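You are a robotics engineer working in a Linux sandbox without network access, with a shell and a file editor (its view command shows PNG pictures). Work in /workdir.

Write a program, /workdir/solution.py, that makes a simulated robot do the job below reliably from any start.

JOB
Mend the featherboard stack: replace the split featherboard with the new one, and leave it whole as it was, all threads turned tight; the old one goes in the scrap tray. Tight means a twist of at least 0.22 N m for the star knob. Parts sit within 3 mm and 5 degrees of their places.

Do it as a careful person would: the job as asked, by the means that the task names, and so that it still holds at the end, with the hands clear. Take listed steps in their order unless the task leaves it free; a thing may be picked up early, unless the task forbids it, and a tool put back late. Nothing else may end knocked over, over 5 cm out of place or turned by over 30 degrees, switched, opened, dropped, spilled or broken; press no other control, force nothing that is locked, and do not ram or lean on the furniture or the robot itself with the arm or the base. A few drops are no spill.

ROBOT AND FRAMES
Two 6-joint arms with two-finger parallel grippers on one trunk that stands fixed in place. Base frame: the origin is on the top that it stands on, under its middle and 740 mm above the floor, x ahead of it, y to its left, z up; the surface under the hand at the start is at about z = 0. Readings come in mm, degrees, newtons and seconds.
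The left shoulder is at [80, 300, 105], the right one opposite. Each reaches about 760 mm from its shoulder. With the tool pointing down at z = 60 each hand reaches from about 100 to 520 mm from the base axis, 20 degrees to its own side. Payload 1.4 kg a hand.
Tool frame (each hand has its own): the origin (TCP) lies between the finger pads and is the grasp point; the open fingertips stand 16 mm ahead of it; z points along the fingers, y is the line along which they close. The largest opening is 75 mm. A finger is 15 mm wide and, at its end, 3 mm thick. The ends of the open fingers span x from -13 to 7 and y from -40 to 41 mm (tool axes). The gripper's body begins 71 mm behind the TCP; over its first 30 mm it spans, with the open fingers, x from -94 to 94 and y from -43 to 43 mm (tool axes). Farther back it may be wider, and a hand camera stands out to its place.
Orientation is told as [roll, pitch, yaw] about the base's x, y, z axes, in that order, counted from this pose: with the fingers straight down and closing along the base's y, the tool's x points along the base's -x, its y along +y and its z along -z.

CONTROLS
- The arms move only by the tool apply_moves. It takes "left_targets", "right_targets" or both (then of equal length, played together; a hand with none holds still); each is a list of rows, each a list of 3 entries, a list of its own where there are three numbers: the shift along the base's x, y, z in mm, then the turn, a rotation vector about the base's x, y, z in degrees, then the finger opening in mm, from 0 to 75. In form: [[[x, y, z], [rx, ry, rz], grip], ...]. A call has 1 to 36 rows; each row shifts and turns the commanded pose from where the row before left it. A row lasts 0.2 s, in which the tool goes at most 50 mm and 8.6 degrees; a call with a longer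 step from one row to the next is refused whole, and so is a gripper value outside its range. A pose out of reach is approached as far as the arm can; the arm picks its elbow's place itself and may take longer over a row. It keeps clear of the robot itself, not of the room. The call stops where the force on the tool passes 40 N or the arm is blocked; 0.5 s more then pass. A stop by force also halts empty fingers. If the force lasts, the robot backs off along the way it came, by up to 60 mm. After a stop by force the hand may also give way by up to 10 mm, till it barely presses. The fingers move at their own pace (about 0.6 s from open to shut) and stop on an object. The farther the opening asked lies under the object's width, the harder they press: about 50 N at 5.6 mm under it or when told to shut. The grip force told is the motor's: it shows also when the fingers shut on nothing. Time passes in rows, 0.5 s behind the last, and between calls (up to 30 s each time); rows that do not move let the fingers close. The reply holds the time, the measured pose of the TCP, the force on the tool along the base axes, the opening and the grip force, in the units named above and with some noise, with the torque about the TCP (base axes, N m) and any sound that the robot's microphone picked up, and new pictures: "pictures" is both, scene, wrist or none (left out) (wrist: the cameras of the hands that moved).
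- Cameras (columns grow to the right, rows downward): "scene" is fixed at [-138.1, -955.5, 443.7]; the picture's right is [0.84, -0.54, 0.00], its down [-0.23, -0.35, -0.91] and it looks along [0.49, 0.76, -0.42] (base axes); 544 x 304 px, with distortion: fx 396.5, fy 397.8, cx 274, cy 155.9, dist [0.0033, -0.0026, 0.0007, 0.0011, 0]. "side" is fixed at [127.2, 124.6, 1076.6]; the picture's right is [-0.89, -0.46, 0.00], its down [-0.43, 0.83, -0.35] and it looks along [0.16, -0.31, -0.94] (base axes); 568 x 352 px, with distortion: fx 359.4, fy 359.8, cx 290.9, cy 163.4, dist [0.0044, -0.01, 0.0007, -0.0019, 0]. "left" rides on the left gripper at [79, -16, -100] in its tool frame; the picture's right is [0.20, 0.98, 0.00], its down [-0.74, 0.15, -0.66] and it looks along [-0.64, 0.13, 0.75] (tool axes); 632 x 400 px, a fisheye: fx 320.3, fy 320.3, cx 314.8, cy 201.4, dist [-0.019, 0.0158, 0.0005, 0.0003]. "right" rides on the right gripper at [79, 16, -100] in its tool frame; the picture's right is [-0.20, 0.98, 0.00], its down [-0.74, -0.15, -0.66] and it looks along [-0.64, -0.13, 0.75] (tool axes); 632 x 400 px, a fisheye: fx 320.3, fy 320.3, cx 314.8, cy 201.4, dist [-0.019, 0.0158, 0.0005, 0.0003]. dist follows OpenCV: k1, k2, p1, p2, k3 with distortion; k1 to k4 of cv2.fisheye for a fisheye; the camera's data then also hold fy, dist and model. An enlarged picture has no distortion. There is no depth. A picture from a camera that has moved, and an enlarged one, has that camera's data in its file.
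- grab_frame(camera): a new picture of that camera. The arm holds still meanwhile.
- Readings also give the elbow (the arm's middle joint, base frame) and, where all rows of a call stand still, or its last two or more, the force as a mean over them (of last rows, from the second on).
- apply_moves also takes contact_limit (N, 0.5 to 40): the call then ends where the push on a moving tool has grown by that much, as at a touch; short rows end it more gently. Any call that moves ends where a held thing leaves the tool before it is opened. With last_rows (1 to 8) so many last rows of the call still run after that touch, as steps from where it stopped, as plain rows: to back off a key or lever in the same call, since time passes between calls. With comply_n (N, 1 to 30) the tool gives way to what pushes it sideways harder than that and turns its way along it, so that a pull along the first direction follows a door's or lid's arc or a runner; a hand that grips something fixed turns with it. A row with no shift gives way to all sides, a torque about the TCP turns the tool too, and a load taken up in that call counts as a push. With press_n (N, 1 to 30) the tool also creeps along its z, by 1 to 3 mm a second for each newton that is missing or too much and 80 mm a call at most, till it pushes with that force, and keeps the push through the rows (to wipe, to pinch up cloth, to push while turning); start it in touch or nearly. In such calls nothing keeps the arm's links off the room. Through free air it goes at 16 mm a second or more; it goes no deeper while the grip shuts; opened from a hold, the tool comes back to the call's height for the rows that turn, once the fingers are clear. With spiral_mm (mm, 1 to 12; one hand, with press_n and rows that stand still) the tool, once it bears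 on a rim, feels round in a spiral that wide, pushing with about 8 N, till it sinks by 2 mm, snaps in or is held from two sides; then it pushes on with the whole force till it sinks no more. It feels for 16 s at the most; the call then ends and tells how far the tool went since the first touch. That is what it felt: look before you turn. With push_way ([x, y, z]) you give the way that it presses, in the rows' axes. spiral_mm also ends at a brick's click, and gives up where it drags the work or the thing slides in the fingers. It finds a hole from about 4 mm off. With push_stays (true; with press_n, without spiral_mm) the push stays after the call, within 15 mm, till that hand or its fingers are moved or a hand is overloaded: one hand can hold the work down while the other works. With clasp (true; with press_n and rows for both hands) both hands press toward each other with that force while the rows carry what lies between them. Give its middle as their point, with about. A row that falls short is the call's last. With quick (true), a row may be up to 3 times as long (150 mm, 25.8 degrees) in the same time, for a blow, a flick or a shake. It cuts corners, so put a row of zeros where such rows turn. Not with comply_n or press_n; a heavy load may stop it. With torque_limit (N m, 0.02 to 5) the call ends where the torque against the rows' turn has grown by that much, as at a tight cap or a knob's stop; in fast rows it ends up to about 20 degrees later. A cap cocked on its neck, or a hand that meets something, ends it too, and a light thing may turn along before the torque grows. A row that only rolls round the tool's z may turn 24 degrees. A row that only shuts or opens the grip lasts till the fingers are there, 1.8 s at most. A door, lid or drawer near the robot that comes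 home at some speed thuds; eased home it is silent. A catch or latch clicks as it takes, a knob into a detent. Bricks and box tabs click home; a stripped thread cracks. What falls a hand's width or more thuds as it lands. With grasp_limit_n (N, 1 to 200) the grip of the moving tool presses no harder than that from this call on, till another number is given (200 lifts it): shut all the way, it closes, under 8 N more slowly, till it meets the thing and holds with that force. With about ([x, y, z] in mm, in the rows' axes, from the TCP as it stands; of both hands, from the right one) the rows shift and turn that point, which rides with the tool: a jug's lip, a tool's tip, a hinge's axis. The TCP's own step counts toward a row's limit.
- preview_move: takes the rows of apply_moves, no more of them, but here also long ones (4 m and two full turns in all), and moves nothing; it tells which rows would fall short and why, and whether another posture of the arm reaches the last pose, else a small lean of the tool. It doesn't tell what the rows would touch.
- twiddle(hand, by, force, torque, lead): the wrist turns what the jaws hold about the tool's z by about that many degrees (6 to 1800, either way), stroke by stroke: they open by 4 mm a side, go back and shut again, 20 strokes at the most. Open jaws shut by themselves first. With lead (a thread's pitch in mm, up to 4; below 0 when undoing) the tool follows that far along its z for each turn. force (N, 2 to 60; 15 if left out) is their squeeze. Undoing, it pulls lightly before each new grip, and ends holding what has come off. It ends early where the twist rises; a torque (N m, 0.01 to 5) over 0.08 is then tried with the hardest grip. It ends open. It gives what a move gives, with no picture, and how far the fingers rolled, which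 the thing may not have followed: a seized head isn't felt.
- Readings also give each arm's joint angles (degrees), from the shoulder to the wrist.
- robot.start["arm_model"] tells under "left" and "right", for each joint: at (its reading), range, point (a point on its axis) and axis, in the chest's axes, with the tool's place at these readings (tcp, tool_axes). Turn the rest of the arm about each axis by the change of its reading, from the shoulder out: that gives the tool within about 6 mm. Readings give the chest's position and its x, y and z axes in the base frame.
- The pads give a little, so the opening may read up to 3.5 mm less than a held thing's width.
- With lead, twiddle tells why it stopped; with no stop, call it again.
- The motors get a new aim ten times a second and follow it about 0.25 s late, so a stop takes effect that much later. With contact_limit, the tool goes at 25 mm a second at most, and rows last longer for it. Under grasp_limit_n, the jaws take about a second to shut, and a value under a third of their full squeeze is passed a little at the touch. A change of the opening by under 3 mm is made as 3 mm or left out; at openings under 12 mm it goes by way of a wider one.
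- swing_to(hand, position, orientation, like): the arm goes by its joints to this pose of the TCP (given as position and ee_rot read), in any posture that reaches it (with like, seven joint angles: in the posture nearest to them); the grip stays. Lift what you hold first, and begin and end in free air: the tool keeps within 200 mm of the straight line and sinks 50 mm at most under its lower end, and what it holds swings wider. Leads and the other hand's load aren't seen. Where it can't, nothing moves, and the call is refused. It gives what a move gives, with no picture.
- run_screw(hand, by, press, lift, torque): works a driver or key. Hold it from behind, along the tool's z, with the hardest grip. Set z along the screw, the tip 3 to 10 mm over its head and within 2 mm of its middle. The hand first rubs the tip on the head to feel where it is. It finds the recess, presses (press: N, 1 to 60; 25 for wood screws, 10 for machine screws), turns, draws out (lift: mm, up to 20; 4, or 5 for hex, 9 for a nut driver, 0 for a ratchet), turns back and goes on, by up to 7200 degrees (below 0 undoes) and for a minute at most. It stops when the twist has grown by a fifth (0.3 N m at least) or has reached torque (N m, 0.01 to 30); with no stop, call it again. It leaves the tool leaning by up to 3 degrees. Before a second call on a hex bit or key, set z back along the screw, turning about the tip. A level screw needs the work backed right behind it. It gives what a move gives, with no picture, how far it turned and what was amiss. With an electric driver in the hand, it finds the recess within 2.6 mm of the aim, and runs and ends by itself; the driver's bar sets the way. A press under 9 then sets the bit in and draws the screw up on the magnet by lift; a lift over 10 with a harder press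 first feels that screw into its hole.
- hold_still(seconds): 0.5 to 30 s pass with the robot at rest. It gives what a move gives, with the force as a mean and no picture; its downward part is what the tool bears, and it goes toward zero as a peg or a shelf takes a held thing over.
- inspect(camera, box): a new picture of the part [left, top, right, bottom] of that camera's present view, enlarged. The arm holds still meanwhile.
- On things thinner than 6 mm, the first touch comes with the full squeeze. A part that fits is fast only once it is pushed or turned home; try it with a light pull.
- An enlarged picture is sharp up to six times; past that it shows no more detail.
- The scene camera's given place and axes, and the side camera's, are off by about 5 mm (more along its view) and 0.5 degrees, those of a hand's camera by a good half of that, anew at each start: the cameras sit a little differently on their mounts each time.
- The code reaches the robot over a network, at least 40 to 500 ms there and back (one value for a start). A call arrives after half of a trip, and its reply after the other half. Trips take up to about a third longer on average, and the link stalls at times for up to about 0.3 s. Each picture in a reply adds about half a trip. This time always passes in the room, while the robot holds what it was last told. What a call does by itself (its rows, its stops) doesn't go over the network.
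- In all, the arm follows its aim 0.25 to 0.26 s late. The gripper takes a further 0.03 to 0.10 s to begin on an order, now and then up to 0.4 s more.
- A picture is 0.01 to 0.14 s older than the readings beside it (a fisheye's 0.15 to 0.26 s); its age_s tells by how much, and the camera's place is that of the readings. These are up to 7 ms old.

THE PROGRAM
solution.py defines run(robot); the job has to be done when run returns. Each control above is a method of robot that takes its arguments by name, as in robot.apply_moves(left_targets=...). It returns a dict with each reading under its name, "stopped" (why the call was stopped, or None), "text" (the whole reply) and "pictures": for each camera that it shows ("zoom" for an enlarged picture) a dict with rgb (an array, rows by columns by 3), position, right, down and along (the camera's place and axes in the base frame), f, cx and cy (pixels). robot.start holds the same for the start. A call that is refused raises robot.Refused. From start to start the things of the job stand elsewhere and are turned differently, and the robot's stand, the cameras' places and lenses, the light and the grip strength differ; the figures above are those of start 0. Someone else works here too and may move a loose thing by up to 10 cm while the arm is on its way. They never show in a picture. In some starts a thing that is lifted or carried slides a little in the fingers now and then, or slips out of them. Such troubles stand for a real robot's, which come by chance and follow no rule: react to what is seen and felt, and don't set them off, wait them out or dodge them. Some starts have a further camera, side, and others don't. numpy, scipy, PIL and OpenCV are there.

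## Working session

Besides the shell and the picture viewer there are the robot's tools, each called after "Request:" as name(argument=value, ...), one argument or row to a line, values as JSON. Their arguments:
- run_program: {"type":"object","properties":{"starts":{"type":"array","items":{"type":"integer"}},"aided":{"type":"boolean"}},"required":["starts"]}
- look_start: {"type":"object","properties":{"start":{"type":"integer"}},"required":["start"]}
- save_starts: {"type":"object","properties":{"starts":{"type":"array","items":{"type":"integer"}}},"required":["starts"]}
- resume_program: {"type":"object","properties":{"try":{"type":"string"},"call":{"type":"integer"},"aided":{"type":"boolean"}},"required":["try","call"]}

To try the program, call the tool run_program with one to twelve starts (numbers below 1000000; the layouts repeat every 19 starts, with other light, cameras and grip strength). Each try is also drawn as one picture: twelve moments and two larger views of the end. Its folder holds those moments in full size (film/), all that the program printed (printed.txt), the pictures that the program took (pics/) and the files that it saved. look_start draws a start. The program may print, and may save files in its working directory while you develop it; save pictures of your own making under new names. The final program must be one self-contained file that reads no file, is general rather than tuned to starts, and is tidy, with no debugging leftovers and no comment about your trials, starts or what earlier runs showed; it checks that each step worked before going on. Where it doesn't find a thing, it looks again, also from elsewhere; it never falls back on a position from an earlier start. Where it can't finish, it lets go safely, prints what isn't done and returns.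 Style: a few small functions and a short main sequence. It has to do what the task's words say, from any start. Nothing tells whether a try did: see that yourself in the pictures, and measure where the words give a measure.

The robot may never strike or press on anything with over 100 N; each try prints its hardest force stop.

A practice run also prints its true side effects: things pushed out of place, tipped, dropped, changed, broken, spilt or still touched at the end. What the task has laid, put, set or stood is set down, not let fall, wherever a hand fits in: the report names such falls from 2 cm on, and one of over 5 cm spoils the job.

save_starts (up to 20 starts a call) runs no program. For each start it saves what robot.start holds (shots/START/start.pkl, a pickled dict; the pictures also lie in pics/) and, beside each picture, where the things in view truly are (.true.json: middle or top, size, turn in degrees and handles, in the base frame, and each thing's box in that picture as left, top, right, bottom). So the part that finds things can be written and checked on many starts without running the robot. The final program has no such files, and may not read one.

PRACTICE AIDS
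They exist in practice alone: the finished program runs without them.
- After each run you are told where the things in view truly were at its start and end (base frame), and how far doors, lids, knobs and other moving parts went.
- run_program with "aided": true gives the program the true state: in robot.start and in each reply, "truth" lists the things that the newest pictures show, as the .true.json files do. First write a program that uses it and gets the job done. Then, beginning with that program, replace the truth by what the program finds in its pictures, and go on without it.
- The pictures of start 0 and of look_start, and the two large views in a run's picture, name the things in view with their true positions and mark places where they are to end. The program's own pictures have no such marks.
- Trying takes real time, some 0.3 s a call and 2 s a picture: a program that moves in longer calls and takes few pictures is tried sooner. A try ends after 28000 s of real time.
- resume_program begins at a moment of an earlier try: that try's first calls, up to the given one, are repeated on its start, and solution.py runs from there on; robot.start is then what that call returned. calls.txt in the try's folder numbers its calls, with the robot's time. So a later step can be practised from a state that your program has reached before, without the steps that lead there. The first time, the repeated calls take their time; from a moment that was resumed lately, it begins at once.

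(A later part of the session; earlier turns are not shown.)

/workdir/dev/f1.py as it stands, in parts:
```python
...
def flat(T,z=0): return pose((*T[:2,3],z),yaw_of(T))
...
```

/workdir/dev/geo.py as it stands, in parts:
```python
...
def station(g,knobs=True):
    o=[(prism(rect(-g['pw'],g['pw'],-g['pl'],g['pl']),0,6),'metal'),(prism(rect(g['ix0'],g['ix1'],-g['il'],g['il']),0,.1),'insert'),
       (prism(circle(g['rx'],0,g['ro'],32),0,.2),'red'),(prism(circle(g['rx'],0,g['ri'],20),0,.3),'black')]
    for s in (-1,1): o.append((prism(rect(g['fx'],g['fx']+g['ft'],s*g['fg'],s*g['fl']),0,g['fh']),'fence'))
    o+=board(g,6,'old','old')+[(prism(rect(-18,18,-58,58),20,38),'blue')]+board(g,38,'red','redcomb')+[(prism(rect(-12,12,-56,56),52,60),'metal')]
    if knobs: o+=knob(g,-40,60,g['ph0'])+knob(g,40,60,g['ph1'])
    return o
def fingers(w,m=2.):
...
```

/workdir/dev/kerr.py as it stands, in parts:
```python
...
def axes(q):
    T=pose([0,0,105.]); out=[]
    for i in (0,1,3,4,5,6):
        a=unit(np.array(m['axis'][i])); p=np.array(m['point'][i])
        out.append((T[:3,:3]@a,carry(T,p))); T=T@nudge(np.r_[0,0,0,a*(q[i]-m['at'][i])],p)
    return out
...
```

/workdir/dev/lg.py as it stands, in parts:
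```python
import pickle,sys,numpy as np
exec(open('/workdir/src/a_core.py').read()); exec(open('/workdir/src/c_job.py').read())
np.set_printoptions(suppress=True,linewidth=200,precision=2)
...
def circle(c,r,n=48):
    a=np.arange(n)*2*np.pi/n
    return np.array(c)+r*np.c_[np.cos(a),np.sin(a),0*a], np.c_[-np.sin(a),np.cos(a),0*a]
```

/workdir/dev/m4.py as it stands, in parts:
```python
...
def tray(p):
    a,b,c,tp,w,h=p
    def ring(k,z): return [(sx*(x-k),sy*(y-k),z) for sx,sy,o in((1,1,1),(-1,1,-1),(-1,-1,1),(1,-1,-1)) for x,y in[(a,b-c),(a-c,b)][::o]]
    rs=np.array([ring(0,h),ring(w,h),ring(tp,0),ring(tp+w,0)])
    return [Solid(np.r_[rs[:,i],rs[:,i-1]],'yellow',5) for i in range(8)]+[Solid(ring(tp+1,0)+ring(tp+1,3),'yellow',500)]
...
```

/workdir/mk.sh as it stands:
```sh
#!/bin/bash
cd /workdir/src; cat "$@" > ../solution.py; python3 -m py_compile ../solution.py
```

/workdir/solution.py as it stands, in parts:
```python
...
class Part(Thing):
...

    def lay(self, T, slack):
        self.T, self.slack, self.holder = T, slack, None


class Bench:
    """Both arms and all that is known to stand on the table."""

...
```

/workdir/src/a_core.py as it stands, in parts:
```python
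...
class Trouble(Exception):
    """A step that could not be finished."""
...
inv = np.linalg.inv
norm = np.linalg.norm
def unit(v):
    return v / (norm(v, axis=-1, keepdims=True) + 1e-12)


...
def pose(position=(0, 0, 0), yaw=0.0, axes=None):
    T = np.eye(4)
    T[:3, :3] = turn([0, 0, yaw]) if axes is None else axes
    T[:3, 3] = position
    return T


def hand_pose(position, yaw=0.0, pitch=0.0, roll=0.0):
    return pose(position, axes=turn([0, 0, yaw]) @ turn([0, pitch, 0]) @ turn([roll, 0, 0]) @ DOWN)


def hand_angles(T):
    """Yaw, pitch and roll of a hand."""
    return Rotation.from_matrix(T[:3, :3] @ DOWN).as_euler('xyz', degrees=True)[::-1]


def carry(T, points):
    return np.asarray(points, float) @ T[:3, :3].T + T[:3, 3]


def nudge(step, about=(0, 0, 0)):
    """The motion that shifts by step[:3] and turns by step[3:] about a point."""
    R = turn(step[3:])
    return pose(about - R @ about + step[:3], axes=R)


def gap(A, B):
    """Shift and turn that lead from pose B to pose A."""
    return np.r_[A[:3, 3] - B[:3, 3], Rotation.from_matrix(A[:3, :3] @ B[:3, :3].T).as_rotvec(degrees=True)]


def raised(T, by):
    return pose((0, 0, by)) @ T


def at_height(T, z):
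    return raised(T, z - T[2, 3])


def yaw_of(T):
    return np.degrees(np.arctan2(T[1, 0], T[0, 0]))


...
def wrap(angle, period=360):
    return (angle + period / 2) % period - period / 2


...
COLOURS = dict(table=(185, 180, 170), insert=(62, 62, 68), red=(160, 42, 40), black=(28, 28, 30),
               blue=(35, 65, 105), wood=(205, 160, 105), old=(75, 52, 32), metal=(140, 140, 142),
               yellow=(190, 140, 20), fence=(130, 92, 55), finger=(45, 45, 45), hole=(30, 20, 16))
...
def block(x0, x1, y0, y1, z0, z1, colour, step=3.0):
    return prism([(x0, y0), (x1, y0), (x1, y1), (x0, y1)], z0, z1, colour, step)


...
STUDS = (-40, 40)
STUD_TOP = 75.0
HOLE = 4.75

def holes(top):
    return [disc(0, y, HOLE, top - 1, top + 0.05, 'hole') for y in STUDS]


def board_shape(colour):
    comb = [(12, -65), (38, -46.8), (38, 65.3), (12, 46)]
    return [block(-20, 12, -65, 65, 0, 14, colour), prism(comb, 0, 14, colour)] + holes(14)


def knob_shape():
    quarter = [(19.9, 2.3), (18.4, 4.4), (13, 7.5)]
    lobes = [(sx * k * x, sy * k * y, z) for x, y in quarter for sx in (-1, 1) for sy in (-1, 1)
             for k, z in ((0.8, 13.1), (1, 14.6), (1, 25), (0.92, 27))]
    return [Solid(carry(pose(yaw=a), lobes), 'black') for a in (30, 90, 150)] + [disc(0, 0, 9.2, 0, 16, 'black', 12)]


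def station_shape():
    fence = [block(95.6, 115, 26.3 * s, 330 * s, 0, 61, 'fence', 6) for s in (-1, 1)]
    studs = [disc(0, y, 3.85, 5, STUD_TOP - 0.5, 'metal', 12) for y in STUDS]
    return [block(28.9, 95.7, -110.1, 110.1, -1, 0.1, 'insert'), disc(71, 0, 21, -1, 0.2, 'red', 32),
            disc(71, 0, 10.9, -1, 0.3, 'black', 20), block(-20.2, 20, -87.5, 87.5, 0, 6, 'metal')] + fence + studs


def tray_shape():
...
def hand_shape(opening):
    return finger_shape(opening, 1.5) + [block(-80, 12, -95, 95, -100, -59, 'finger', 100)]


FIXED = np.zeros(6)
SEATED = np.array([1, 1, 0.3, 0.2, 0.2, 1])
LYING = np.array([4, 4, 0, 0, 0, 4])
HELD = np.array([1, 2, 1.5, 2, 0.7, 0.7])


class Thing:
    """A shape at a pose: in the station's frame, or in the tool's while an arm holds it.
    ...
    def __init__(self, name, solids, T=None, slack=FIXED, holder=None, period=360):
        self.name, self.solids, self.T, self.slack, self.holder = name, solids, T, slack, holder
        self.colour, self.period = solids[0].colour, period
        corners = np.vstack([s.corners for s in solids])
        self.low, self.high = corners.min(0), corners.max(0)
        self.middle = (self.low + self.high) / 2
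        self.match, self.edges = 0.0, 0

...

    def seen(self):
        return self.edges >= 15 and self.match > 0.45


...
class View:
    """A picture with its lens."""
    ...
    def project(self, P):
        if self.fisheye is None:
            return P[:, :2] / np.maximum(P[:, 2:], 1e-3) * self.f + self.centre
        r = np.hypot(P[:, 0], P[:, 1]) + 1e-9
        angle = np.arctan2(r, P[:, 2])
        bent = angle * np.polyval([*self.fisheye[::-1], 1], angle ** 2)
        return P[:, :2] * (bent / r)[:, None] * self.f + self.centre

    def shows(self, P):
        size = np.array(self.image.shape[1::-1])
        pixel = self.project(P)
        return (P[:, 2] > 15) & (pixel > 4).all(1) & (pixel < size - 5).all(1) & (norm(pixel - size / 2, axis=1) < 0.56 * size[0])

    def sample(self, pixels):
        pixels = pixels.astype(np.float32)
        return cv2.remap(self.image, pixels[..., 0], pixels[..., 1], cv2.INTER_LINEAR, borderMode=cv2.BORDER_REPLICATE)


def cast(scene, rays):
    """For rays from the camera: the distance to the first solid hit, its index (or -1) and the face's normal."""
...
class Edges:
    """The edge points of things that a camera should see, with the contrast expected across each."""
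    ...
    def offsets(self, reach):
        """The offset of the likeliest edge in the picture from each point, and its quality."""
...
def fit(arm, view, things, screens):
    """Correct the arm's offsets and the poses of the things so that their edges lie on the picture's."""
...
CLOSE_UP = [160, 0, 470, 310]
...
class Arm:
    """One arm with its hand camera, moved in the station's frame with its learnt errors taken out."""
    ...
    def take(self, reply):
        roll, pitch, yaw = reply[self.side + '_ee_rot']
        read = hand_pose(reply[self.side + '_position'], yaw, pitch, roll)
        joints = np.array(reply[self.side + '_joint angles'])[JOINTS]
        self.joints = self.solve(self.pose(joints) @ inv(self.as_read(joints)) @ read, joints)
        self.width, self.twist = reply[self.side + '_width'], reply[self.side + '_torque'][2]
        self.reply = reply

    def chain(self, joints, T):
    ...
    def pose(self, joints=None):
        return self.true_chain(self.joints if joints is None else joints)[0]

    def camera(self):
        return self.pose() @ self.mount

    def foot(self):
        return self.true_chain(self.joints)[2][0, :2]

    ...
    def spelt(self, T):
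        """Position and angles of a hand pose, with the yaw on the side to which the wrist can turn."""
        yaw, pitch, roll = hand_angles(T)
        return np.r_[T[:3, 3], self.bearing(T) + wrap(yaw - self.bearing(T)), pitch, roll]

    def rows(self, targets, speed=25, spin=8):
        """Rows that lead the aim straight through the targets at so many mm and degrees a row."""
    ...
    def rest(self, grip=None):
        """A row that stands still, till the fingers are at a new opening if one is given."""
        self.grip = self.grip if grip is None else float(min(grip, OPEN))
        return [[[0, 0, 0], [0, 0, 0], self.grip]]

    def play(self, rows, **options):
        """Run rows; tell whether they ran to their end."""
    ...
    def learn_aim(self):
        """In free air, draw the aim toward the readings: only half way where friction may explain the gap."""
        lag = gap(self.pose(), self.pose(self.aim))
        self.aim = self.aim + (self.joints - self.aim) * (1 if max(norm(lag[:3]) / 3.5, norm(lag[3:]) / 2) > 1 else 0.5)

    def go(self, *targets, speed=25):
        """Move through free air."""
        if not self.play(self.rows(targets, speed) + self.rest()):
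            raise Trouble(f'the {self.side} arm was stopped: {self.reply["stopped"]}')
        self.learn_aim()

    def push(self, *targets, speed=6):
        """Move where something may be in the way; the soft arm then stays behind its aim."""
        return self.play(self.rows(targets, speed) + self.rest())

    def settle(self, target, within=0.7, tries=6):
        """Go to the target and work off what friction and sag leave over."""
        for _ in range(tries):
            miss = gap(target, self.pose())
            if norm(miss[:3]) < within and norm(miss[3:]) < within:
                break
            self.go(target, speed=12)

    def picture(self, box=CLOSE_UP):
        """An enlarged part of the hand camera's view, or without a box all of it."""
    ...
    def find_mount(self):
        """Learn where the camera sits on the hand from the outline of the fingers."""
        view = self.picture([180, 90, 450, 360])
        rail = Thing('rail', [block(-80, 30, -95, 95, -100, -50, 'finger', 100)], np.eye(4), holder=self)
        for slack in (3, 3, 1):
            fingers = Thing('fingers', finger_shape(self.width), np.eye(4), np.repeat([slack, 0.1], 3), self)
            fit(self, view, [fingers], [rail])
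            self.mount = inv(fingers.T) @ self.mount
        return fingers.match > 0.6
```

```bash
cd /workdir && cp -r src src_old1 && python3 - <<'EOF'
s=open('src/a_core.py').read()
s=s.replace("""FIXED = np.zeros(6)
SEATED = np.array([1, 1, 0.3, 0.2, 0.2, 1])
LYING = np.array([4, 4, 0, 0, 0, 4])
HELD = np.array([1, 2, 1.5, 2, 0.7, 0.7])
""","""FIXED = np.zeros(6)
SEATED = np.array([0.7, 0.7, 0, 0, 0, 0.7])
THREADED = np.array([0.2, 0.2, 2, 0, 0, 12])
LYING = np.array([4, 4, 0, 0, 0, 4])
HELD = np.array([0.7, 1, 0, 0, 0, 0.5])
SLID = np.array([4, 4, 4, 5, 5, 5])
""")
s=s.replace("""        corners = np.vstack([s.corners for s in solids])
        self.low, self.high = corners.min(0), corners.max(0)
""","""        self.corners = np.vstack([s.corners for s in solids])
        self.low, self.high = self.corners.min(0), self.corners.max(0)
""")
s=s.replace("""    def seen(self):
        return self.edges >= 15 and self.match > 0.45
""","""    def lay(self, T, slack):
        self.T, self.slack, self.holder = T, slack, None

    def seen(self, least=0.58):
        return self.edges >= 15 and self.match > least
""")
s=s.replace("""def yaw_of(T):""","""def flat(T, z=0.0):
    return pose((*T[:2, 3], z), yaw_of(T))


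def apart(A, B):
    return norm((A - B)[:2, 3])


def yaw_of(T):""")
s=s.replace("""        self.width, self.twist = reply[self.side + '_width'], reply[self.side + '_torque'][2]
""","""        self.width, self.twist = reply[self.side + '_width'], reply[self.side + '_torque'][2]
        self.force = norm(reply[self.side + '_contact_force'])
""")
a=s.index("    def go(self"); b=s.index("    def settle(")
s=s[:a]+'''    def push(self, *targets, speed=6):
        """Move where something may be in the way; the soft arm then stays behind its aim."""
        if not self.play(self.rows(targets, speed) + self.rest()):
            raise Trouble(f'the {self.side} arm stopped short: {self.reply["stopped"]}')

    def go(self, *targets, speed=25):
        """Move through free air."""
        self.push(*targets, speed=speed)
        if self.force > 8 and norm(gap(self.pose(), targets[-1])[:3]) > 3:
            raise Trouble(f'something is in the way of the {self.side} arm')
        self.learn_aim()

'''+s[b:]
s=s.replace("""        return fingers.match > 0.6""","""        return fingers.seen()""")
open('src/a_core.py','w').write(s)
EOF
cat > src/b_find.py <<'EOF'


# ---------------------------------------------------------------- the things of the job

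TIP = 16.0


class Part(Thing):
    """A thing that is handled: its seat on the stack, and how the jaws take it across its x axis."""

    def __init__(self, name, solids, seat, width, tips, centre=0.0, period=360, slack=SEATED):
        super().__init__(name, solids, pose(seat), slack, period=period)
        self.seat, self.width = pose(seat), width
        yaws = range(0, 360, 30) if period < 180 else (-90, 90)
        self.grasps = [hand_pose((centre, 0, tips + TIP), yaw) for yaw in yaws]


class Bench:
    """Both arms and all that is known to stand on the table."""

    def __init__(self, robot):
        self.worker, self.helper = Arm(robot, 'right'), Arm(robot, 'left')
        self.station = Thing('station', station_shape(), np.eye(4))
        self.tray = Thing('scrap tray', tray_shape(), period=180)
        self.split = Part('split featherboard', board_shape('old'), (0, 0, 6), 58, 3.5, 9)
        self.new = Part('new featherboard', board_shape('wood'), (0, 0, 6), 58, 3.5, 9)
        self.spacer = Part('spacer', [block(-18, 18, -58, 58, 0, 18, 'blue')] + holes(18), (0, 0, 20), 36, 5, period=180)
        self.red = Part('red featherboard', board_shape('red'), (0, 0, 38), 58, 2, 9)
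        self.bar = Part('clamp bar', [block(-12, 12, -56, 56, 0, 8, 'metal')] + holes(8), (0, 0, 52), 24, 1.5, period=180)
        self.knobs = [Part('star knob', knob_shape(), (0, y, 60), 38, 9, period=60, slack=THREADED) for y in STUDS]
        self.new.T = None
        self.things = [self.station, self.tray, self.split, self.new, self.spacer, self.red, self.bar, *self.knobs]

    def standing(self, but=None):
        return [thing for thing in self.things if thing.T is not None and thing.holder is None and thing is not but]

    def held(self, arm):
        return [thing for thing in self.things if thing.holder is arm]

    def screens(self, arm, thing):
        """All that may hide the thing from the arm's camera."""
        return [other for other in self.standing() + self.held(arm) if other is not thing] + [arm.hand()]

    def look(self, arm, box=CLOSE_UP):
        """Take a picture and correct the arm and the things that it shows."""
        view = arm.picture(box)
        things = self.standing() + self.held(arm)
        before = [thing.T for thing in things]
        fit(arm, view, things, [arm.hand()])
        for thing, T in zip(things, before):
            if not thing.seen():
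                thing.T = T
        return view


# ---------------------------------------------------------------- ways and places

def footprint(corners, T, margin=0.0):
    """The outline on the table of a box round the corners, widened by a margin along its own axes."""
    low, high = corners.min(0) - margin, corners.max(0) + margin
    box = [(x, y, z) for x in (low[0], high[0]) for y in (low[1], high[1]) for z in (low[2], high[2])]
    return cv2.convexHull(carry(T, box)[:, :2].astype(np.float32))


def overlap(a, b):
    return cv2.intersectConvexConvex(a, b)[0] > 0


def obstacles(bench):
    """Outline and height of all that stands on the table."""
    return [(footprint(solid.corners, thing.T), carry(thing.T, solid.corners)[:, 2].max())
            for thing in bench.standing() for solid in thing.solids]


def clearance(bench, part, H):
    """About the least distance between a hand at H, open round the part, and the other things."""
    def distance(a, b, T):
        return (carry(T, a.points) @ b.planes[:, :3].T + b.planes[:, 3]).max(1).min()

    hand = hand_shape(part.width + 16)
    others = [(solid, inv(H) @ thing.T) for thing in bench.standing(part) for solid in thing.solids if solid.corners[:, 2].max() > 1]
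    return min(min(distance(solid, piece, T), distance(piece, solid, inv(T))) for solid, T in others for piece in hand)


def travel(bench, arm, target):
    """Bring the hand to the target, on a way as low as the things in between allow."""
    load = np.vstack([carry(thing.T, thing.corners) for thing in bench.held(arm)] + [[(-30, -45, TIP), (10, 45, 0)]])
    a, b = arm.spelt(arm.pose(arm.aim)), arm.spelt(target)
    count = int(max(norm((b - a)[:2]) / 24, abs(b[3] - a[3]) / 7.5)) + 1
    way = [hand_pose(c[:3], *c[3:]) for c in np.linspace(a, b, count + 1)]
    hills = obstacles(bench)
    tops = [max([top for outline, top in hills if overlap(outline, footprint(load, T, 20))] + [32]) for T in way]
    heights = maximum_filter1d(tops, 3) + 12 + [-(load @ T[2, :3]).min() for T in way]
    arm.go(*[at_height(T, z) for T, z in zip(way, np.maximum(heights, min(a[2], b[2])))], target)


def reach(arm, T):
    """The arm's room for a hand at T and above it."""
    return min(arm.room(T), arm.room(raised(T, 45)))


def free_place(bench, arm, part):
    """The nearest spot to the stack at which the arm can lay the held part for the working arm to take it up."""
    taken = [outline for outline, _ in obstacles(bench)] + [footprint(bench.bar.corners, np.eye(4), 45)]
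    spots = [pose((x, y, 0), yaw) for x in range(-200, 41, 10) for y in range(-400, 401, 10) for yaw in (0, 90, 180, 270)]
    for T in sorted(spots, key=lambda T: norm(T[:2, 3]) + abs(wrap(yaw_of(T) - yaw_of(part.place()))) / 3):
        H, outline = T @ inv(part.T), footprint(part.corners, T, np.array([30, 22, 0]))
        if (carry(inv(arm.base), T[:3, 3])[0] > 185 and norm(T[:2, 3] - arm.foot()) < 420
                and not any(overlap(outline, other) for other in taken) and reach(arm, H) > 6
                and max(reach(bench.worker, T @ G) for G in part.grasps) > 6 and clearance(bench, part, H) > 8):
            return T
    raise Trouble(f'no room on the table for the {part.name}')


def vantage(arm, bearing, radius, height=135):
    """A hand pose from which to look down; the bearing counts from straight ahead toward the other arm."""
    yaw = yaw_of(arm.base) + (bearing if arm.side == 'right' else -bearing)
    return hand_pose(carry(pose((*arm.foot(), height), yaw), (radius, 0, 0)), yaw)


def vantages(arm):
    return [vantage(arm, bearing, radius) for bearing in (10, -15, 35, -40, 55) for radius in (270, 170, 350)]


# ---------------------------------------------------------------- finding things

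CELL = 3.0


def visible(view, camera, points, screens):
    P = carry(inv(camera), points)
    free = view.shows(P)
    scene = [(solid, inv(camera) @ thing.place()) for thing in screens for solid in thing.solids]
    free[free] = cast(scene, unit(P[free]))[0] > norm(P[free], axis=1) - 1
    return free


def tint(colours):
    """Colours on a scale on which light and shade count for little."""
    logs = np.log(np.asarray(colours, np.float32) + 15)
    return logs - 0.7 * logs.mean(-1, keepdims=True)


def stencil(thing, yaw):
    """The thing's outline on a plan, as a filter that compares its inside with a rim round it."""
    half = int(norm(np.maximum(-thing.low, thing.high)[:2]) / CELL) + 5
    inside = np.zeros((2 * half + 1, 2 * half + 1), np.float32)
    for solid in thing.solids:
        corners = np.rint(16 * (carry(pose(yaw=yaw), solid.corners)[:, :2] / CELL + half)).astype(np.int32)
        cv2.fillConvexPoly(inside, cv2.convexHull(corners), int(solid.colour == thing.colour), shift=4)
    rim = cv2.dilate(inside, cv2.getStructuringElement(cv2.MORPH_ELLIPSE, (9, 9))) - inside
    return inside / inside.sum() - rim / rim.sum()


def guesses(view, camera, thing, screens, base=0.0):
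    """Poses, the likeliest first, at which the thing's colour fills its outline if it lies at the height base."""
    x, y = np.meshgrid(*[middle + np.arange(-330, 330, CELL) for middle in camera[:2, 3]])
    plan = np.c_[x.ravel(), y.ravel(), np.full(x.size, base + 0.7 * thing.high[2])]
    free = visible(view, camera, plan, screens).reshape(x.shape)
    colours = tint(view.sample(view.project(carry(inv(camera), plan)).reshape(*x.shape, 2)))
    colours -= np.median(colours[free & (np.hypot(x - x.mean(), y - y.mean()) < 220)], axis=0)
    wanted = tint(COLOURS[thing.colour]) - tint(COLOURS['table'])
    share = colours @ wanted / (wanted @ wanted)
    likeness = np.clip(1.5 * (share - norm(colours - share[..., None] * wanted, axis=2) / norm(wanted)), 0, 1) * free

    found, best = [], []
    for yaw in range(0, thing.period, 5):
        score = cv2.filter2D(likeness.astype(np.float32), -1, stencil(thing, yaw), borderType=cv2.BORDER_CONSTANT)
        for _ in range(3):
            k = score.argmax()
            found.append((score.flat[k], pose((x.flat[k], y.flat[k], base), yaw)))
            score[np.hypot(x - x.flat[k], y - y.flat[k]) < 60] = 0
    for score, T in sorted(found, key=lambda guess: -guess[0]):
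        if score > 0.15 and all(apart(T, B) > 25 or abs(wrap(yaw_of(T) - yaw_of(B), thing.period)) > 22 for B in best):
            best.append(T)
    return best[:8]


def identify(bench, arm, view, thing, poses):
    """Fit the thing to the picture from each of these poses; keep the best fit if it is a sure one."""
    screens, error, doubt = bench.screens(arm, thing), arm.error, arm.doubt
    best = 0.6, 0, thing.T, error, doubt
    for thing.T in poses:
        arm.error = error.copy()
        for _ in range(2):
            arm.doubt = doubt
            fit(arm, view, [thing], screens)
        whole = thing.holder or visible(view, arm.camera(), carry(thing.T, thing.corners), screens).mean() > 0.7
        if whole and thing.seen(best[0]):
            best = thing.match, thing.edges, thing.T, arm.error, arm.doubt
    thing.match, thing.edges, thing.T, arm.error, arm.doubt = best
    return thing.seen()


def search(bench, arm, thing, near):
    """Look for a thing from one place after another, beginning near a pose and following what looks like it."""
    places, hint = vantages(arm), near
    while places:
        travel(bench, arm, places.pop(np.argmin([apart(place, hint) + apart(place, near) / 3 for place in places])))
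        view = bench.look(arm, None)
        poses = [T for T in guesses(view, arm.camera(), thing, bench.screens(arm, thing)) if T[0, 3] < FENCE]
        if identify(bench, arm, view, thing, poses):
            return True
        hint = poses[0] if poses else near
    return False


def find(bench, thing, near):
    """Find a thing that lies loose, with the other arm if the working arm does not see it."""
    thing.lay(None, LYING)
    if search(bench, bench.worker, thing, near):
        return
    call_helper(bench)
    found = search(bench, bench.helper, thing, near)
    retire(bench, bench.helper)
    if not found:
        raise Trouble(f'the {thing.name} is nowhere to be seen')


def retire(bench, arm):
    travel(bench, arm, vantage(arm, -5, 200))


def wake(arm):
    """Raise the hand and learn how its camera sits, with the bare table behind the fingers."""
    arm.go(at_height(arm.pose(), 132))
    for bearing in (0, 30, -30):
        arm.go(vantage(arm, bearing, 130, 128))
        if arm.find_mount():
            return
    raise Trouble(f'the {arm.side} camera does not show the fingers')


def call_helper(bench):
    retire(bench, bench.worker)
    if not bench.helper.base[:3, 3].any():
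        bench.helper.base = bench.worker.base
        wake(bench.helper)


def lock_on(bench, arm):
    """Tie the arm to the station's frame, if its camera shows the stack from where it is."""
    view, read, doubt = arm.picture(None), arm.camera(), arm.doubt
    marks = [Thing(t.name, t.solids, t.T) for t in (bench.station, bench.split, bench.spacer, bench.red, bench.bar)]

    def matches():
        arm.error = np.zeros(9)
        for _ in range(3):
            arm.doubt = doubt
            fit(arm, view, marks, [arm.hand(), *bench.knobs])
        return sum(t.match * t.edges for t in marks) > 0.6 * max(sum(t.edges for t in marks), 400)

    top = Thing('top of the stack', bench.red.solids + bench.bar.solids)
    for T in guesses(view, read, top, [arm.hand()], bench.red.seat[2, 3]):
        arm.base = bench.red.seat @ inv(T)
        if matches():
            arm.base = flat(arm.camera() @ inv(read))
            if matches():
                arm.doubt = 4 * arm.doubt
                return True
    arm.base, arm.error, arm.doubt = np.eye(4), np.zeros(9), doubt
    return False


def survey(bench):
    """Find the stack, learn the arm's errors on it, and find the tray and the new featherboard."""
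    arm = bench.worker
    wake(arm)
    for place in vantages(arm):
        arm.go(place)
        if lock_on(bench, arm):
            break
    else:
        raise Trouble('the stack is nowhere to be seen')
    for side in (-1, 1):
        travel(bench, arm, hand_pose((0, 45 * side, 125), 60 * side))
        bench.look(arm, None)
        bench.look(arm)
    find(bench, bench.tray, bench.station.T)
    find(bench, bench.new, vantage(arm, 35, 170))
EOF
sed -i 's/^HOLE = 4.75/HOLE = 4.75\nFENCE = 95.6/; s/block(95.6, 115,/block(FENCE, 115,/' src/a_core.py
cat > src/c_job.py <<'EOF'


# ---------------------------------------------------------------- handling

PITCH = 1.25
TIGHT = 0.55  # N m as read, which leaves a margin for the wrist's own friction


def holds(arm, part):
    return arm.grip == 0 and -4.5 < arm.width - part.width < 3


def hold(arm, part):
    """Note the part as held; the jaws have centred it and squared it up."""
    T = inv(arm.pose()) @ part.T
    ideal = min((inv(G) for G in part.grasps), key=lambda G: norm(gap(T, G)[3:]))
    part.T = nudge(gap(T, ideal) * (1, 0, 1, 0, 0, part.period < 180), ideal[:3, 3]) @ ideal
    part.slack, part.holder = HELD + (0, 0, 0, 0, 0, 4 * (part.period < 180)), arm


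def watch(bench, arm, part, box=CLOSE_UP):
    """Look with a part in the hand, and find it anew between the fingers if it has slid."""
    if not holds(arm, part):
        raise Trouble(f'the {part.name} slipped out')
    before, slack = part.T, part.slack
    view = bench.look(arm, box)
    if not part.seen() or norm(gap(part.T, before)[:3]) > 1.5:
        part.slack = SLID
        turns = [(0, 0, a) for a in (0, 20, -20)] if part.period < 180 else [(a, 0, 0) for a in (0, 8, -8)]
        identify(bench, arm, view, part, [before @ nudge(np.r_[0, 0, 0, a], part.middle) for a in turns])
        part.slack = slack


def lift(bench, arm, part):
    """Raise the gripped part clear of the table, or of the studs if it is on them."""
    top = STUD_TOP + 10 if apart(part.place(), part.seat) < 10 else 35
    arm.push(raised(arm.pose(), top - part.place()[2, 3]), speed=8)
    if part.place()[2, 3] < top - 8:
        arm.go(raised(arm.pose(), top - part.place()[2, 3]), speed=8)
    watch(bench, arm, part)


def let_go(arm, part, T, slack):
    """Ease off, open the jaws and rise clear of the part."""
    here = arm.pose()
    part.lay(T, slack)
    arm.play(arm.rows([here], 6) + arm.rest() + arm.rest(part.width + 16))
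    arm.go(raised(here, 35), speed=12)


def best_grasp(bench, arm, part):
    """The grasp that leaves most room for the joints and round the fingers; None if the part is out of reach."""
    ranked = []
    for G in part.grasps:
        room = reach(arm, part.T @ G)
        if room > 2:
            ranked.append((min(room, 15) + 5 * min(clearance(bench, part, part.T @ G), 8), G))
    return max(ranked, key=lambda entry: entry[0])[1] if ranked else None


def pick(bench, arm, part):
    grasp = best_grasp(bench, arm, part)
    if grasp is None:
        raise Trouble(f'the {part.name} is out of reach')
    arm.rest(part.width + 18)
    travel(bench, arm, raised(part.T @ grasp, 40))
    for height in (22, 0, 0):
        bench.look(arm)
        if not part.seen():
            raise Trouble(f'the {part.name} is not where it was')
        arm.go(raised(part.T @ grasp, height), speed=10)
        arm.settle(raised(part.T @ grasp, height), 1.2, 3)
    arm.play(arm.rest(0))
    if not holds(arm, part):
        raise Trouble(f'missed the {part.name}')
    hold(arm, part)
    lift(bench, arm, part)


def set_down(bench, arm, part, T):
    """Lower the held part to a pose till it bears, and let go of it."""
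    arm.go(raised(T, 5) @ inv(part.T), speed=10)
    arm.push(raised(T, -5) @ inv(part.T), speed=4)
    let_go(arm, part, flat(part.place(), T[2, 3]), LYING)
    bench.look(arm)


def park(bench, arm, part):
    T = free_place(bench, arm, part)
    travel(bench, arm, raised(T, 25) @ inv(part.T))
    watch(bench, arm, part)
    set_down(bench, arm, part, T)


def scrap(bench, arm, part):
    """Lay the held part in the middle of the tray."""
    def middle():
        ways = [bench.tray.T @ pose((0, 0, 4), yaw) @ pose((-part.middle[0], 0, 0)) for yaw in (0, 180)]
        return max(ways, key=lambda T: min(reach(arm, T @ inv(part.T)), 12) - abs(wrap(yaw_of(T) - yaw_of(part.place()))) / 90)

    travel(bench, arm, raised(middle(), 60) @ inv(part.T))
    bench.look(arm, None)
    if not bench.tray.seen():
        find(bench, bench.tray, bench.tray.T)
    travel(bench, arm, raised(middle(), 40) @ inv(part.T))
    watch(bench, arm, part)
    set_down(bench, arm, part, middle())


def slip_over(bench, arm, part, goal):
    """Bring the held part's holes over the tips of the studs, trying round about where it bears on them."""
    rings = [(r * np.cos(a), r * np.sin(a)) for r, n in ((0, 2), (1.5, 6), (0, 1), (3, 10)) for a in np.arange(n) * 2 * np.pi / n]
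    travel(bench, arm, at_height(goal, STUD_TOP + 10) @ inv(part.T))
    watch(bench, arm, part)
    for k, (x, y) in enumerate(rings):
        over = pose((x, y, 0)) @ at_height(goal, STUD_TOP)
        arm.go(raised(over, 5) @ inv(part.T), speed=8)
        if k % 2 == 0:
            watch(bench, arm, part)
        arm.settle(raised(over, 3) @ inv(part.T), 0.7, 4)
        arm.push(raised(over, -8) @ inv(part.T), speed=3)
        if part.place()[2, 3] < STUD_TOP - 3.5:
            return
    raise Trouble(f'the {part.name} does not go over the studs')


def stack(bench, arm, part):
    """Lead the held part down the studs to its seat."""
    goal = min((part.seat @ pose(yaw=a) for a in range(0, 360, part.period)), key=lambda T: abs(wrap(yaw_of(T) - yaw_of(part.place()))))
    slip_over(bench, arm, part, goal)
    for press in (5, 12):
        arm.push(raised(goal, -press) @ inv(part.T), speed=6)
        if part.place()[2, 3] < goal[2, 3] + 2:
            break
    let_go(arm, part, goal, SEATED)
    bench.look(arm)
    if not part.seen():
        raise Trouble(f'the {part.name} is not on its seat')


# ---------------------------------------------------------------- the knobs

def turn_rows(arm, knob, yaw, rise=0.0, spin=8):
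    """Rows that turn the jaws about the knob's stud to a yaw, counted from the arm's bearing."""
    level = knob.T[2, 3] + knob.grasps[0][2, 3] + rise
    return arm.rows([hand_pose((*knob.seat[:2, 3], level), arm.bearing(knob.seat) + yaw)], 25, spin) + arm.rest()


def grip_knob(arm, knob, yaw):
    arm.play(turn_rows(arm, knob, yaw, spin=16), quick=True)
    arm.learn_aim()
    arm.play(turn_rows(arm, knob, yaw) + arm.rest(0))
    if not holds(arm, knob):
        raise Trouble('missed a star knob')


def hover_over(bench, arm, knob, yaw):
    arm.rest(knob.width + 18)
    travel(bench, arm, hand_pose(knob.T[:3, 3] + (0, 0, 55), arm.bearing(knob.seat) + yaw))
    bench.look(arm)


def comes_off(arm, knob, yaw):
    """Pull lightly at the gripped knob; if it rises, note it as held."""
    level = arm.pose()[2, 3]
    arm.play(turn_rows(arm, knob, yaw, 11))
    if arm.pose()[2, 3] < level + 5.5:
        return False
    knob.T = raised(knob.T, arm.pose()[2, 3] - level)
    hold(arm, knob)
    return True


def unscrew(bench, arm, knob):
    """Undo a knob by half turns till a light pull lifts it."""
    hover_over(bench, arm, knob, -90)
    for _ in range(30):
        grip_knob(arm, knob, -90)
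        knob.T = at_height(knob.T, min(knob.T[2, 3] + PITCH / 2, STUD_TOP - 6))
        arm.play(turn_rows(arm, knob, 90, spin=16), quick=True)
        if comes_off(arm, knob, 90):
            return lift(bench, arm, knob)
        arm.play(turn_rows(arm, knob, 90) + arm.rest(knob.width + 18))
    raise Trouble('a star knob does not come off')


def tighten(arm, knob):
    """Turn the gripped knob on in small steps, as far as the wrist can; tell whether it has come tight."""
    yaw = wrap(hand_angles(arm.pose())[0] - arm.bearing(knob.seat))
    while arm.twist < TIGHT and yaw > -86:
        yaw -= 4
        arm.play(turn_rows(arm, knob, yaw))
    return arm.twist >= TIGHT


def screw_on(bench, arm, knob):
    """Set the held knob on its stud and run it down by half turns till it is tight."""
    goal = knob.seat @ pose(yaw=arm.bearing(knob.seat) + 90 - hand_angles(inv(knob.T))[0])
    slip_over(bench, arm, knob, goal)
    knob.lay(at_height(goal, arm.pose()[2, 3] - knob.grasps[0][2, 3]), THREADED)
    for stroke in range(30):
        arm.play(turn_rows(arm, knob, 90, -4))
        arm.play(turn_rows(arm, knob, -90, -4), torque_limit=0.2)
        if tighten(arm, knob):
            break
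        if stroke == 2 and comes_off(arm, knob, -90):
            raise Trouble('a star knob has not taken its thread')
        knob.T = at_height(knob.T, np.clip(knob.T[2, 3] - PITCH / 2, knob.seat[2, 3], STUD_TOP - 7))
        arm.play(turn_rows(arm, knob, -90) + arm.rest(knob.width + 18))
        grip_knob(arm, knob, 90)
    else:
        raise Trouble('a star knob does not come tight')
    let_go(arm, knob, knob.T, THREADED)
    view = bench.look(arm)
    identify(bench, arm, view, knob, [knob.T @ pose(yaw=a) for a in (0, 20, -20)])
    if knob.T[2, 3] > knob.seat[2, 3] + 2:
        raise Trouble('a star knob binds above its seat')


def check_tight(bench, arm, knob):
    hover_over(bench, arm, knob, 30)
    grip_knob(arm, knob, 30)
    tight = tighten(arm, knob)
    let_go(arm, knob, knob.T, THREADED)
    if not tight:
        raise Trouble('a star knob is not tight')


# ---------------------------------------------------------------- the job

def take(bench, part):
    """Get the part into the working hand: off its thread, from where it lies, or by way of the other arm."""
    arm, helper = bench.worker, bench.helper
    if part.holder is arm:
        return
    if part.slack is THREADED:
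        return unscrew(bench, arm, part)
    if best_grasp(bench, arm, part) is None:
        call_helper(bench)
        near = part.T
        part.lay(None, LYING)
        if not search(bench, helper, part, near):
            part.T = near
            raise Trouble(f'the {helper.side} arm does not see the {part.name}')
        pick(bench, helper, part)
        park(bench, helper, part)
        retire(bench, helper)
        find(bench, part, part.T)
    pick(bench, arm, part)


def recover(bench, part):
    """After a mishap: get the hands clear, and find out where the part is."""
    near = part.place()
    for arm in (bench.worker, bench.helper):
        if part.holder is arm and holds(arm, part):
            lift(bench, arm, part)
            return
    ...


def move(bench, part, deliver):
    take(bench, part)
    deliver(bench, bench.worker, part)


def run(robot):
    bench = Bench(robot)
    survey(bench)
    checkpoint(bench, 'survey')
    upper = [bench.spacer, bench.red, bench.bar]
    for part in bench.knobs + upper[::-1]:
        move(bench, part, park)
        checkpoint(bench, part.name)
    move(bench, bench.split, scrap)
    checkpoint(bench, 'apart')
    for part in [bench.new] + upper:
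        move(bench, part, stack)
        checkpoint(bench, part.name)
    for knob in bench.knobs:
        move(bench, knob, screw_on)
        checkpoint(bench, 'knob')
    check_tight(bench, bench.worker, bench.knobs[0])
    retire(bench, bench.worker)
    print('The stack is mended.')
EOF
cat > src/z_dbg.py <<'EOF'


# ======== development hooks
import pickle, os, sys, traceback, time as _time
_N = [0]
_LOG = []
_OUT = open('dbg.txt', 'w')
_SPY = [None]
def _p(*a):
    print(*a, file=_OUT, flush=True)
def _draw(arm, view, things, screens):
    e = Edges(view, arm.camera(), things, screens)
    im = np.ascontiguousarray(view.image[..., ::-1]).astype(np.uint8)
    if len(e.P):
        r, v = e.offsets(3)
        for i, u in enumerate(e.pixel):
            c = (255, 128, 0) if e.crease[i] else (0, 255, 0) if v[i] > .35 and abs(r[i]) < 1.6 else (255, 0, 255) if v[i] > .35 else (0, 255, 255)
            cv2.circle(im, tuple(np.int32(u * 16)), 11, c, -1, cv2.LINE_AA, 4)
    return im
_SHORT = {'station': 'st', 'scrap tray': 'tray', 'split featherboard': 'old', 'new featherboard': 'new', 'red featherboard': 'red', 'clamp bar': 'bar', 'star knob': 'knob', 'spacer': 'sp'}
def _v(x):
    return '(' + ' '.join(f'{a:.1f}' for a in x) + ')'
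def _six(T):
    return _v(np.r_[T[:3, 3], Rotation.from_matrix(T[:3, :3]).as_euler('xyz', degrees=True)])
def _state(bench, arm):
    return dict(error=arm.error.copy(), doubt=arm.doubt.copy(), mount=arm.mount.copy(), base=arm.base.copy(), joints=arm.joints.copy(), width=arm.width, side=arm.side,
                things=[(None if t.T is None else t.T.copy(), t.slack, t.holder and t.holder.side) for t in bench.things])
_look = Bench.look
def _blook(self, arm, box=CLOSE_UP):
    before = arm.pose(); things = self.standing() + self.held(arm); Ts = [t.T for t in things]; pre = _state(self, arm)
    view = _look(self, arm, box)
    _N[0] += 1
    _p(f'  look {_N[0]} c{_SPY[0].n}', arm.side[0], _v(np.r_[arm.pose()[:3, 3], hand_angles(arm.pose())]), 'moved', _v(gap(arm.pose(), before)[:3]),
       ' '.join(f'[{"*" if t.holder else ""}{_SHORT[t.name]} {t.match:.2f}/{t.edges}' + (' ' + _v(gap(t.T, T)[[0, 1, 2, 5]]) if np.abs(gap(t.T, T)).max() > 1 else '') + ']' for t, T in zip(things, Ts) if t.edges >= 15))
    cv2.imwrite(f'look{_N[0]:03d}.jpg', _draw(arm, view, things, [arm.hand()]), [cv2.IMWRITE_JPEG_QUALITY, 85])
    _LOG.append(('fit', dict(n=_N[0], pic=view.call, pre=pre, post=_state(self, arm))))
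    return view
Bench.look = _blook
_identify = identify
def identify(bench, arm, view, thing, poses, *a, **k):
    before = thing.T
    r = _identify(bench, arm, view, thing, poses, *a, **k)
    _p('  identify', thing.name, len(poses), r, f'{thing.match:.2f}/{thing.edges}', _six(thing.place()) if thing.T is not None else None, _v(gap(thing.T, before)) if before is not None and thing.T is not None else '')
    if r: cv2.imwrite(f'look{_N[0]:03d}i.jpg', _draw(arm, view, [thing], bench.screens(arm, thing)), [cv2.IMWRITE_JPEG_QUALITY, 85])
    return r
def _trace(name):
    f = globals().get(name)
    if f is None: return
    def g(*a, **k):
        parts = [x for x in a if isinstance(x, Thing)]
        _p(f'> {name}', *[t.name + ' ' + (_six(t.place()) if t.T is not None else '') for t in parts], f'c{_SPY[0].n} t{_SPY[0].t}')
        try:
            r = f(*a, **k)
        except Trouble as e:
            _p(f'! {name}: {e}'); raise
        if name in ('slip_over', 'recover', 'find'): _p(f'< {name}', *[_six(t.place()) for t in parts if t.T is not None], f'c{_SPY[0].n}')
        return r
    globals()[name] = g
for _n in 'survey find pick park scrap stack slip_over unscrew screw_on check_tight recover call_helper set_down right_up'.split(): _trace(_n)
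_tighten = tighten
def tighten(arm, knob):
    r = _tighten(arm, knob)
    if r or arm.twist > .15: _p('  tighten', r, arm.twist, f'z {knob.T[2, 3]:.1f}', f'c{_SPY[0].n}')
    return r
_vinit = View.__init__
def _vi(self, picture):
    _vinit(self, picture); self.call = picture.get('call')
View.__init__ = _vi
class _Spy:
    def __init__(self, robot):
        self._r = robot; self.start = robot.start; self.Refused = robot.Refused; self.n = 0; self.t = 0; self.truth = {}
    def __getattr__(self, name):
        def call(**kw):
            r = getattr(self._r, name)(**kw); self.n += 1; self.t = r.get('time', self.t)
            for p in r.get('pictures', {}).values(): p['call'] = self.n
            _LOG.append((name, kw, r))
            if r.get('stopped') and 'torque grew' not in r['stopped']: _p(f'  call {self.n} {name} STOPPED:', r['stopped'])
            for line in r.get('text', '').split('\n'):
                if 'sound' in line or 'hear' in line or 'short' in line: _p(f'  call {self.n}', line)
            return r
        return call
_run = run
def run(robot):
    np.set_printoptions(suppress=True, linewidth=220)
    _LOG.append(('start', {}, robot.start)); pickle.dump(robot.start, open('start.pkl', 'wb'))
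    _SPY[0] = _Spy(robot)
    try:
        _run(_SPY[0])
    except Trouble as e:
        print('TROUBLE', e); _p(traceback.format_exc())
    finally:
        pickle.dump(_LOG, open('log.pkl', 'wb'))
_SLACKS = ['FIXED', 'SEATED', 'THREADED', 'LYING']
def checkpoint(bench, tag):
    spy = _SPY[0]
    state = dict(arms={a.side: {k: v for k, v in a.__dict__.items() if k not in ('robot', 'reply')} for a in (bench.worker, bench.helper)},
                 things=[(t.T, next((n for n in _SLACKS if globals()[n] is t.slack), t.slack), t.holder and t.holder.side) for t in bench.things])
    pickle.dump(state, open(f'state{spy.n}.pkl', 'wb')); _p('CHECKPOINT', tag, spy.n)
def restore(robot, run, n):
    state = pickle.load(open(f'/workdir/runs/{run}/state{n}.pkl', 'rb'))
    first = pickle.load(open(f'/workdir/runs/{run}/start.pkl', 'rb'))
    now = robot.start; robot.start = first
    pickle.dump(first, open('start.pkl', 'wb'))
    bench = Bench(robot); arms = {a.side: a for a in (bench.worker, bench.helper)}
    for a in arms.values(): a.__dict__.update(state['arms'][a.side])
    for t, (T, slack, side) in zip(bench.things, state['things']): t.T, t.slack, t.holder = T, globals()[slack] if isinstance(slack, str) else slack, side and arms[side]
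    return bench
EOF
./mk.sh a_core.py b_find.py c_job.py z_dbg.py
```

```text
(no output)
```

Request:
run_program(
  starts=[1,15],
  aided=true,
)

```text
start 1: the program ran to its end; ended at 501 s after 268 calls; force stops 0; side effects: none; picture: runs/017_start1/film.png
truly, at the start (base frame, mm): new featherboard middle [259.0, -264.0, 7.0], turned 99.0 degrees; spacer block middle [350.0, -250.0, 29.0], turned -90.0 degrees; red featherboard middle [359.0, -250.0, 45.0], turned -90.0 degrees; clamp bar middle [350.0, -250.0, 56.0], turned -90.0 degrees; star knob middle [350.0, -210.0, 73.0], turned -90.0 degrees; star knob middle [350.0, -290.0, 73.0], turned -90.0 degrees; split featherboard middle [359.0, -250.0, 13.0], turned -90.0 degrees; scrap tray top [345.0, -540.0, 4.0], turned -90.0 degrees; scrap tray middle [345.0, -540.0, 16.0], turned -90.0 degrees; leaflet middle [703.0, -261.0, 133.0], turned -89.0 degrees
truly, at the end (base frame, mm): new featherboard middle [359.0, -249.0, 13.0], turned -90.0 degrees; spacer block middle [231.0, -509.0, 9.0], turned -90.0 degrees; red featherboard middle [221.0, -71.0, 7.0], turned 0.0 degrees; clamp bar middle [189.0, -368.0, 4.0], turned -90.0 degrees; star knob middle [330.0, -100.0, 13.0], turned 90.0 degrees; star knob middle [241.0, -152.0, 13.0], turned 90.0 degrees; split featherboard middle [347.0, -541.0, 11.0], turned -90.0 degrees; scrap tray top [345.0, -540.0, 4.0], turned -90.0 degrees; scrap tray middle [345.0, -540.0, 16.0], turned -90.0 degrees
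TROUBLE the spacer is not where it was

start 15: the program ran to its end; ended at 757 s after 396 calls; force stops 0; side effects: none; picture: runs/017_start15/film.png
truly, at the start (base frame, mm): new featherboard middle [372.0, 81.0, 7.0], turned 85.0 degrees; spacer block middle [350.0, -200.0, 29.0], turned -90.0 degrees; red featherboard middle [359.0, -200.0, 45.0], turned -90.0 degrees; clamp bar middle [350.0, -200.0, 56.0], turned -90.0 degrees; star knob middle [350.0, -160.0, 73.0], turned -90.0 degrees; star knob middle [350.0, -240.0, 73.0], turned -90.0 degrees; split featherboard middle [359.0, -200.0, 13.0], turned -90.0 degrees; scrap tray top [345.0, -490.0, 4.0], turned -90.0 degrees; scrap tray middle [345.0, -490.0, 16.0], turned -90.0 degrees; leaflet middle [688.0, -183.0, 133.0], turned -87.0 degrees
truly, at the end (base frame, mm): new featherboard middle [360.0, -200.0, 13.0], turned -90.0 degrees; spacer block middle [351.0, -200.0, 29.0], turned -90.0 degrees; red featherboard middle [360.0, -200.0, 45.0], turned -90.0 degrees; clamp bar middle [240.0, -330.0, 4.0], turned -90.0 degrees; star knob middle [240.0, -160.0, 13.0], turned 90.0 degrees; star knob middle [240.0, -230.0, 13.0], turned 90.0 degrees; split featherboard middle [346.0, -492.0, 11.0], turned 90.0 degrees; scrap tray top [345.0, -490.0, 4.0], turned -90.0 degrees; scrap tray middle [345.0, -490.0, 16.0], turned -90.0 degrees
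TROUBLE something is in the way of the right arm
```

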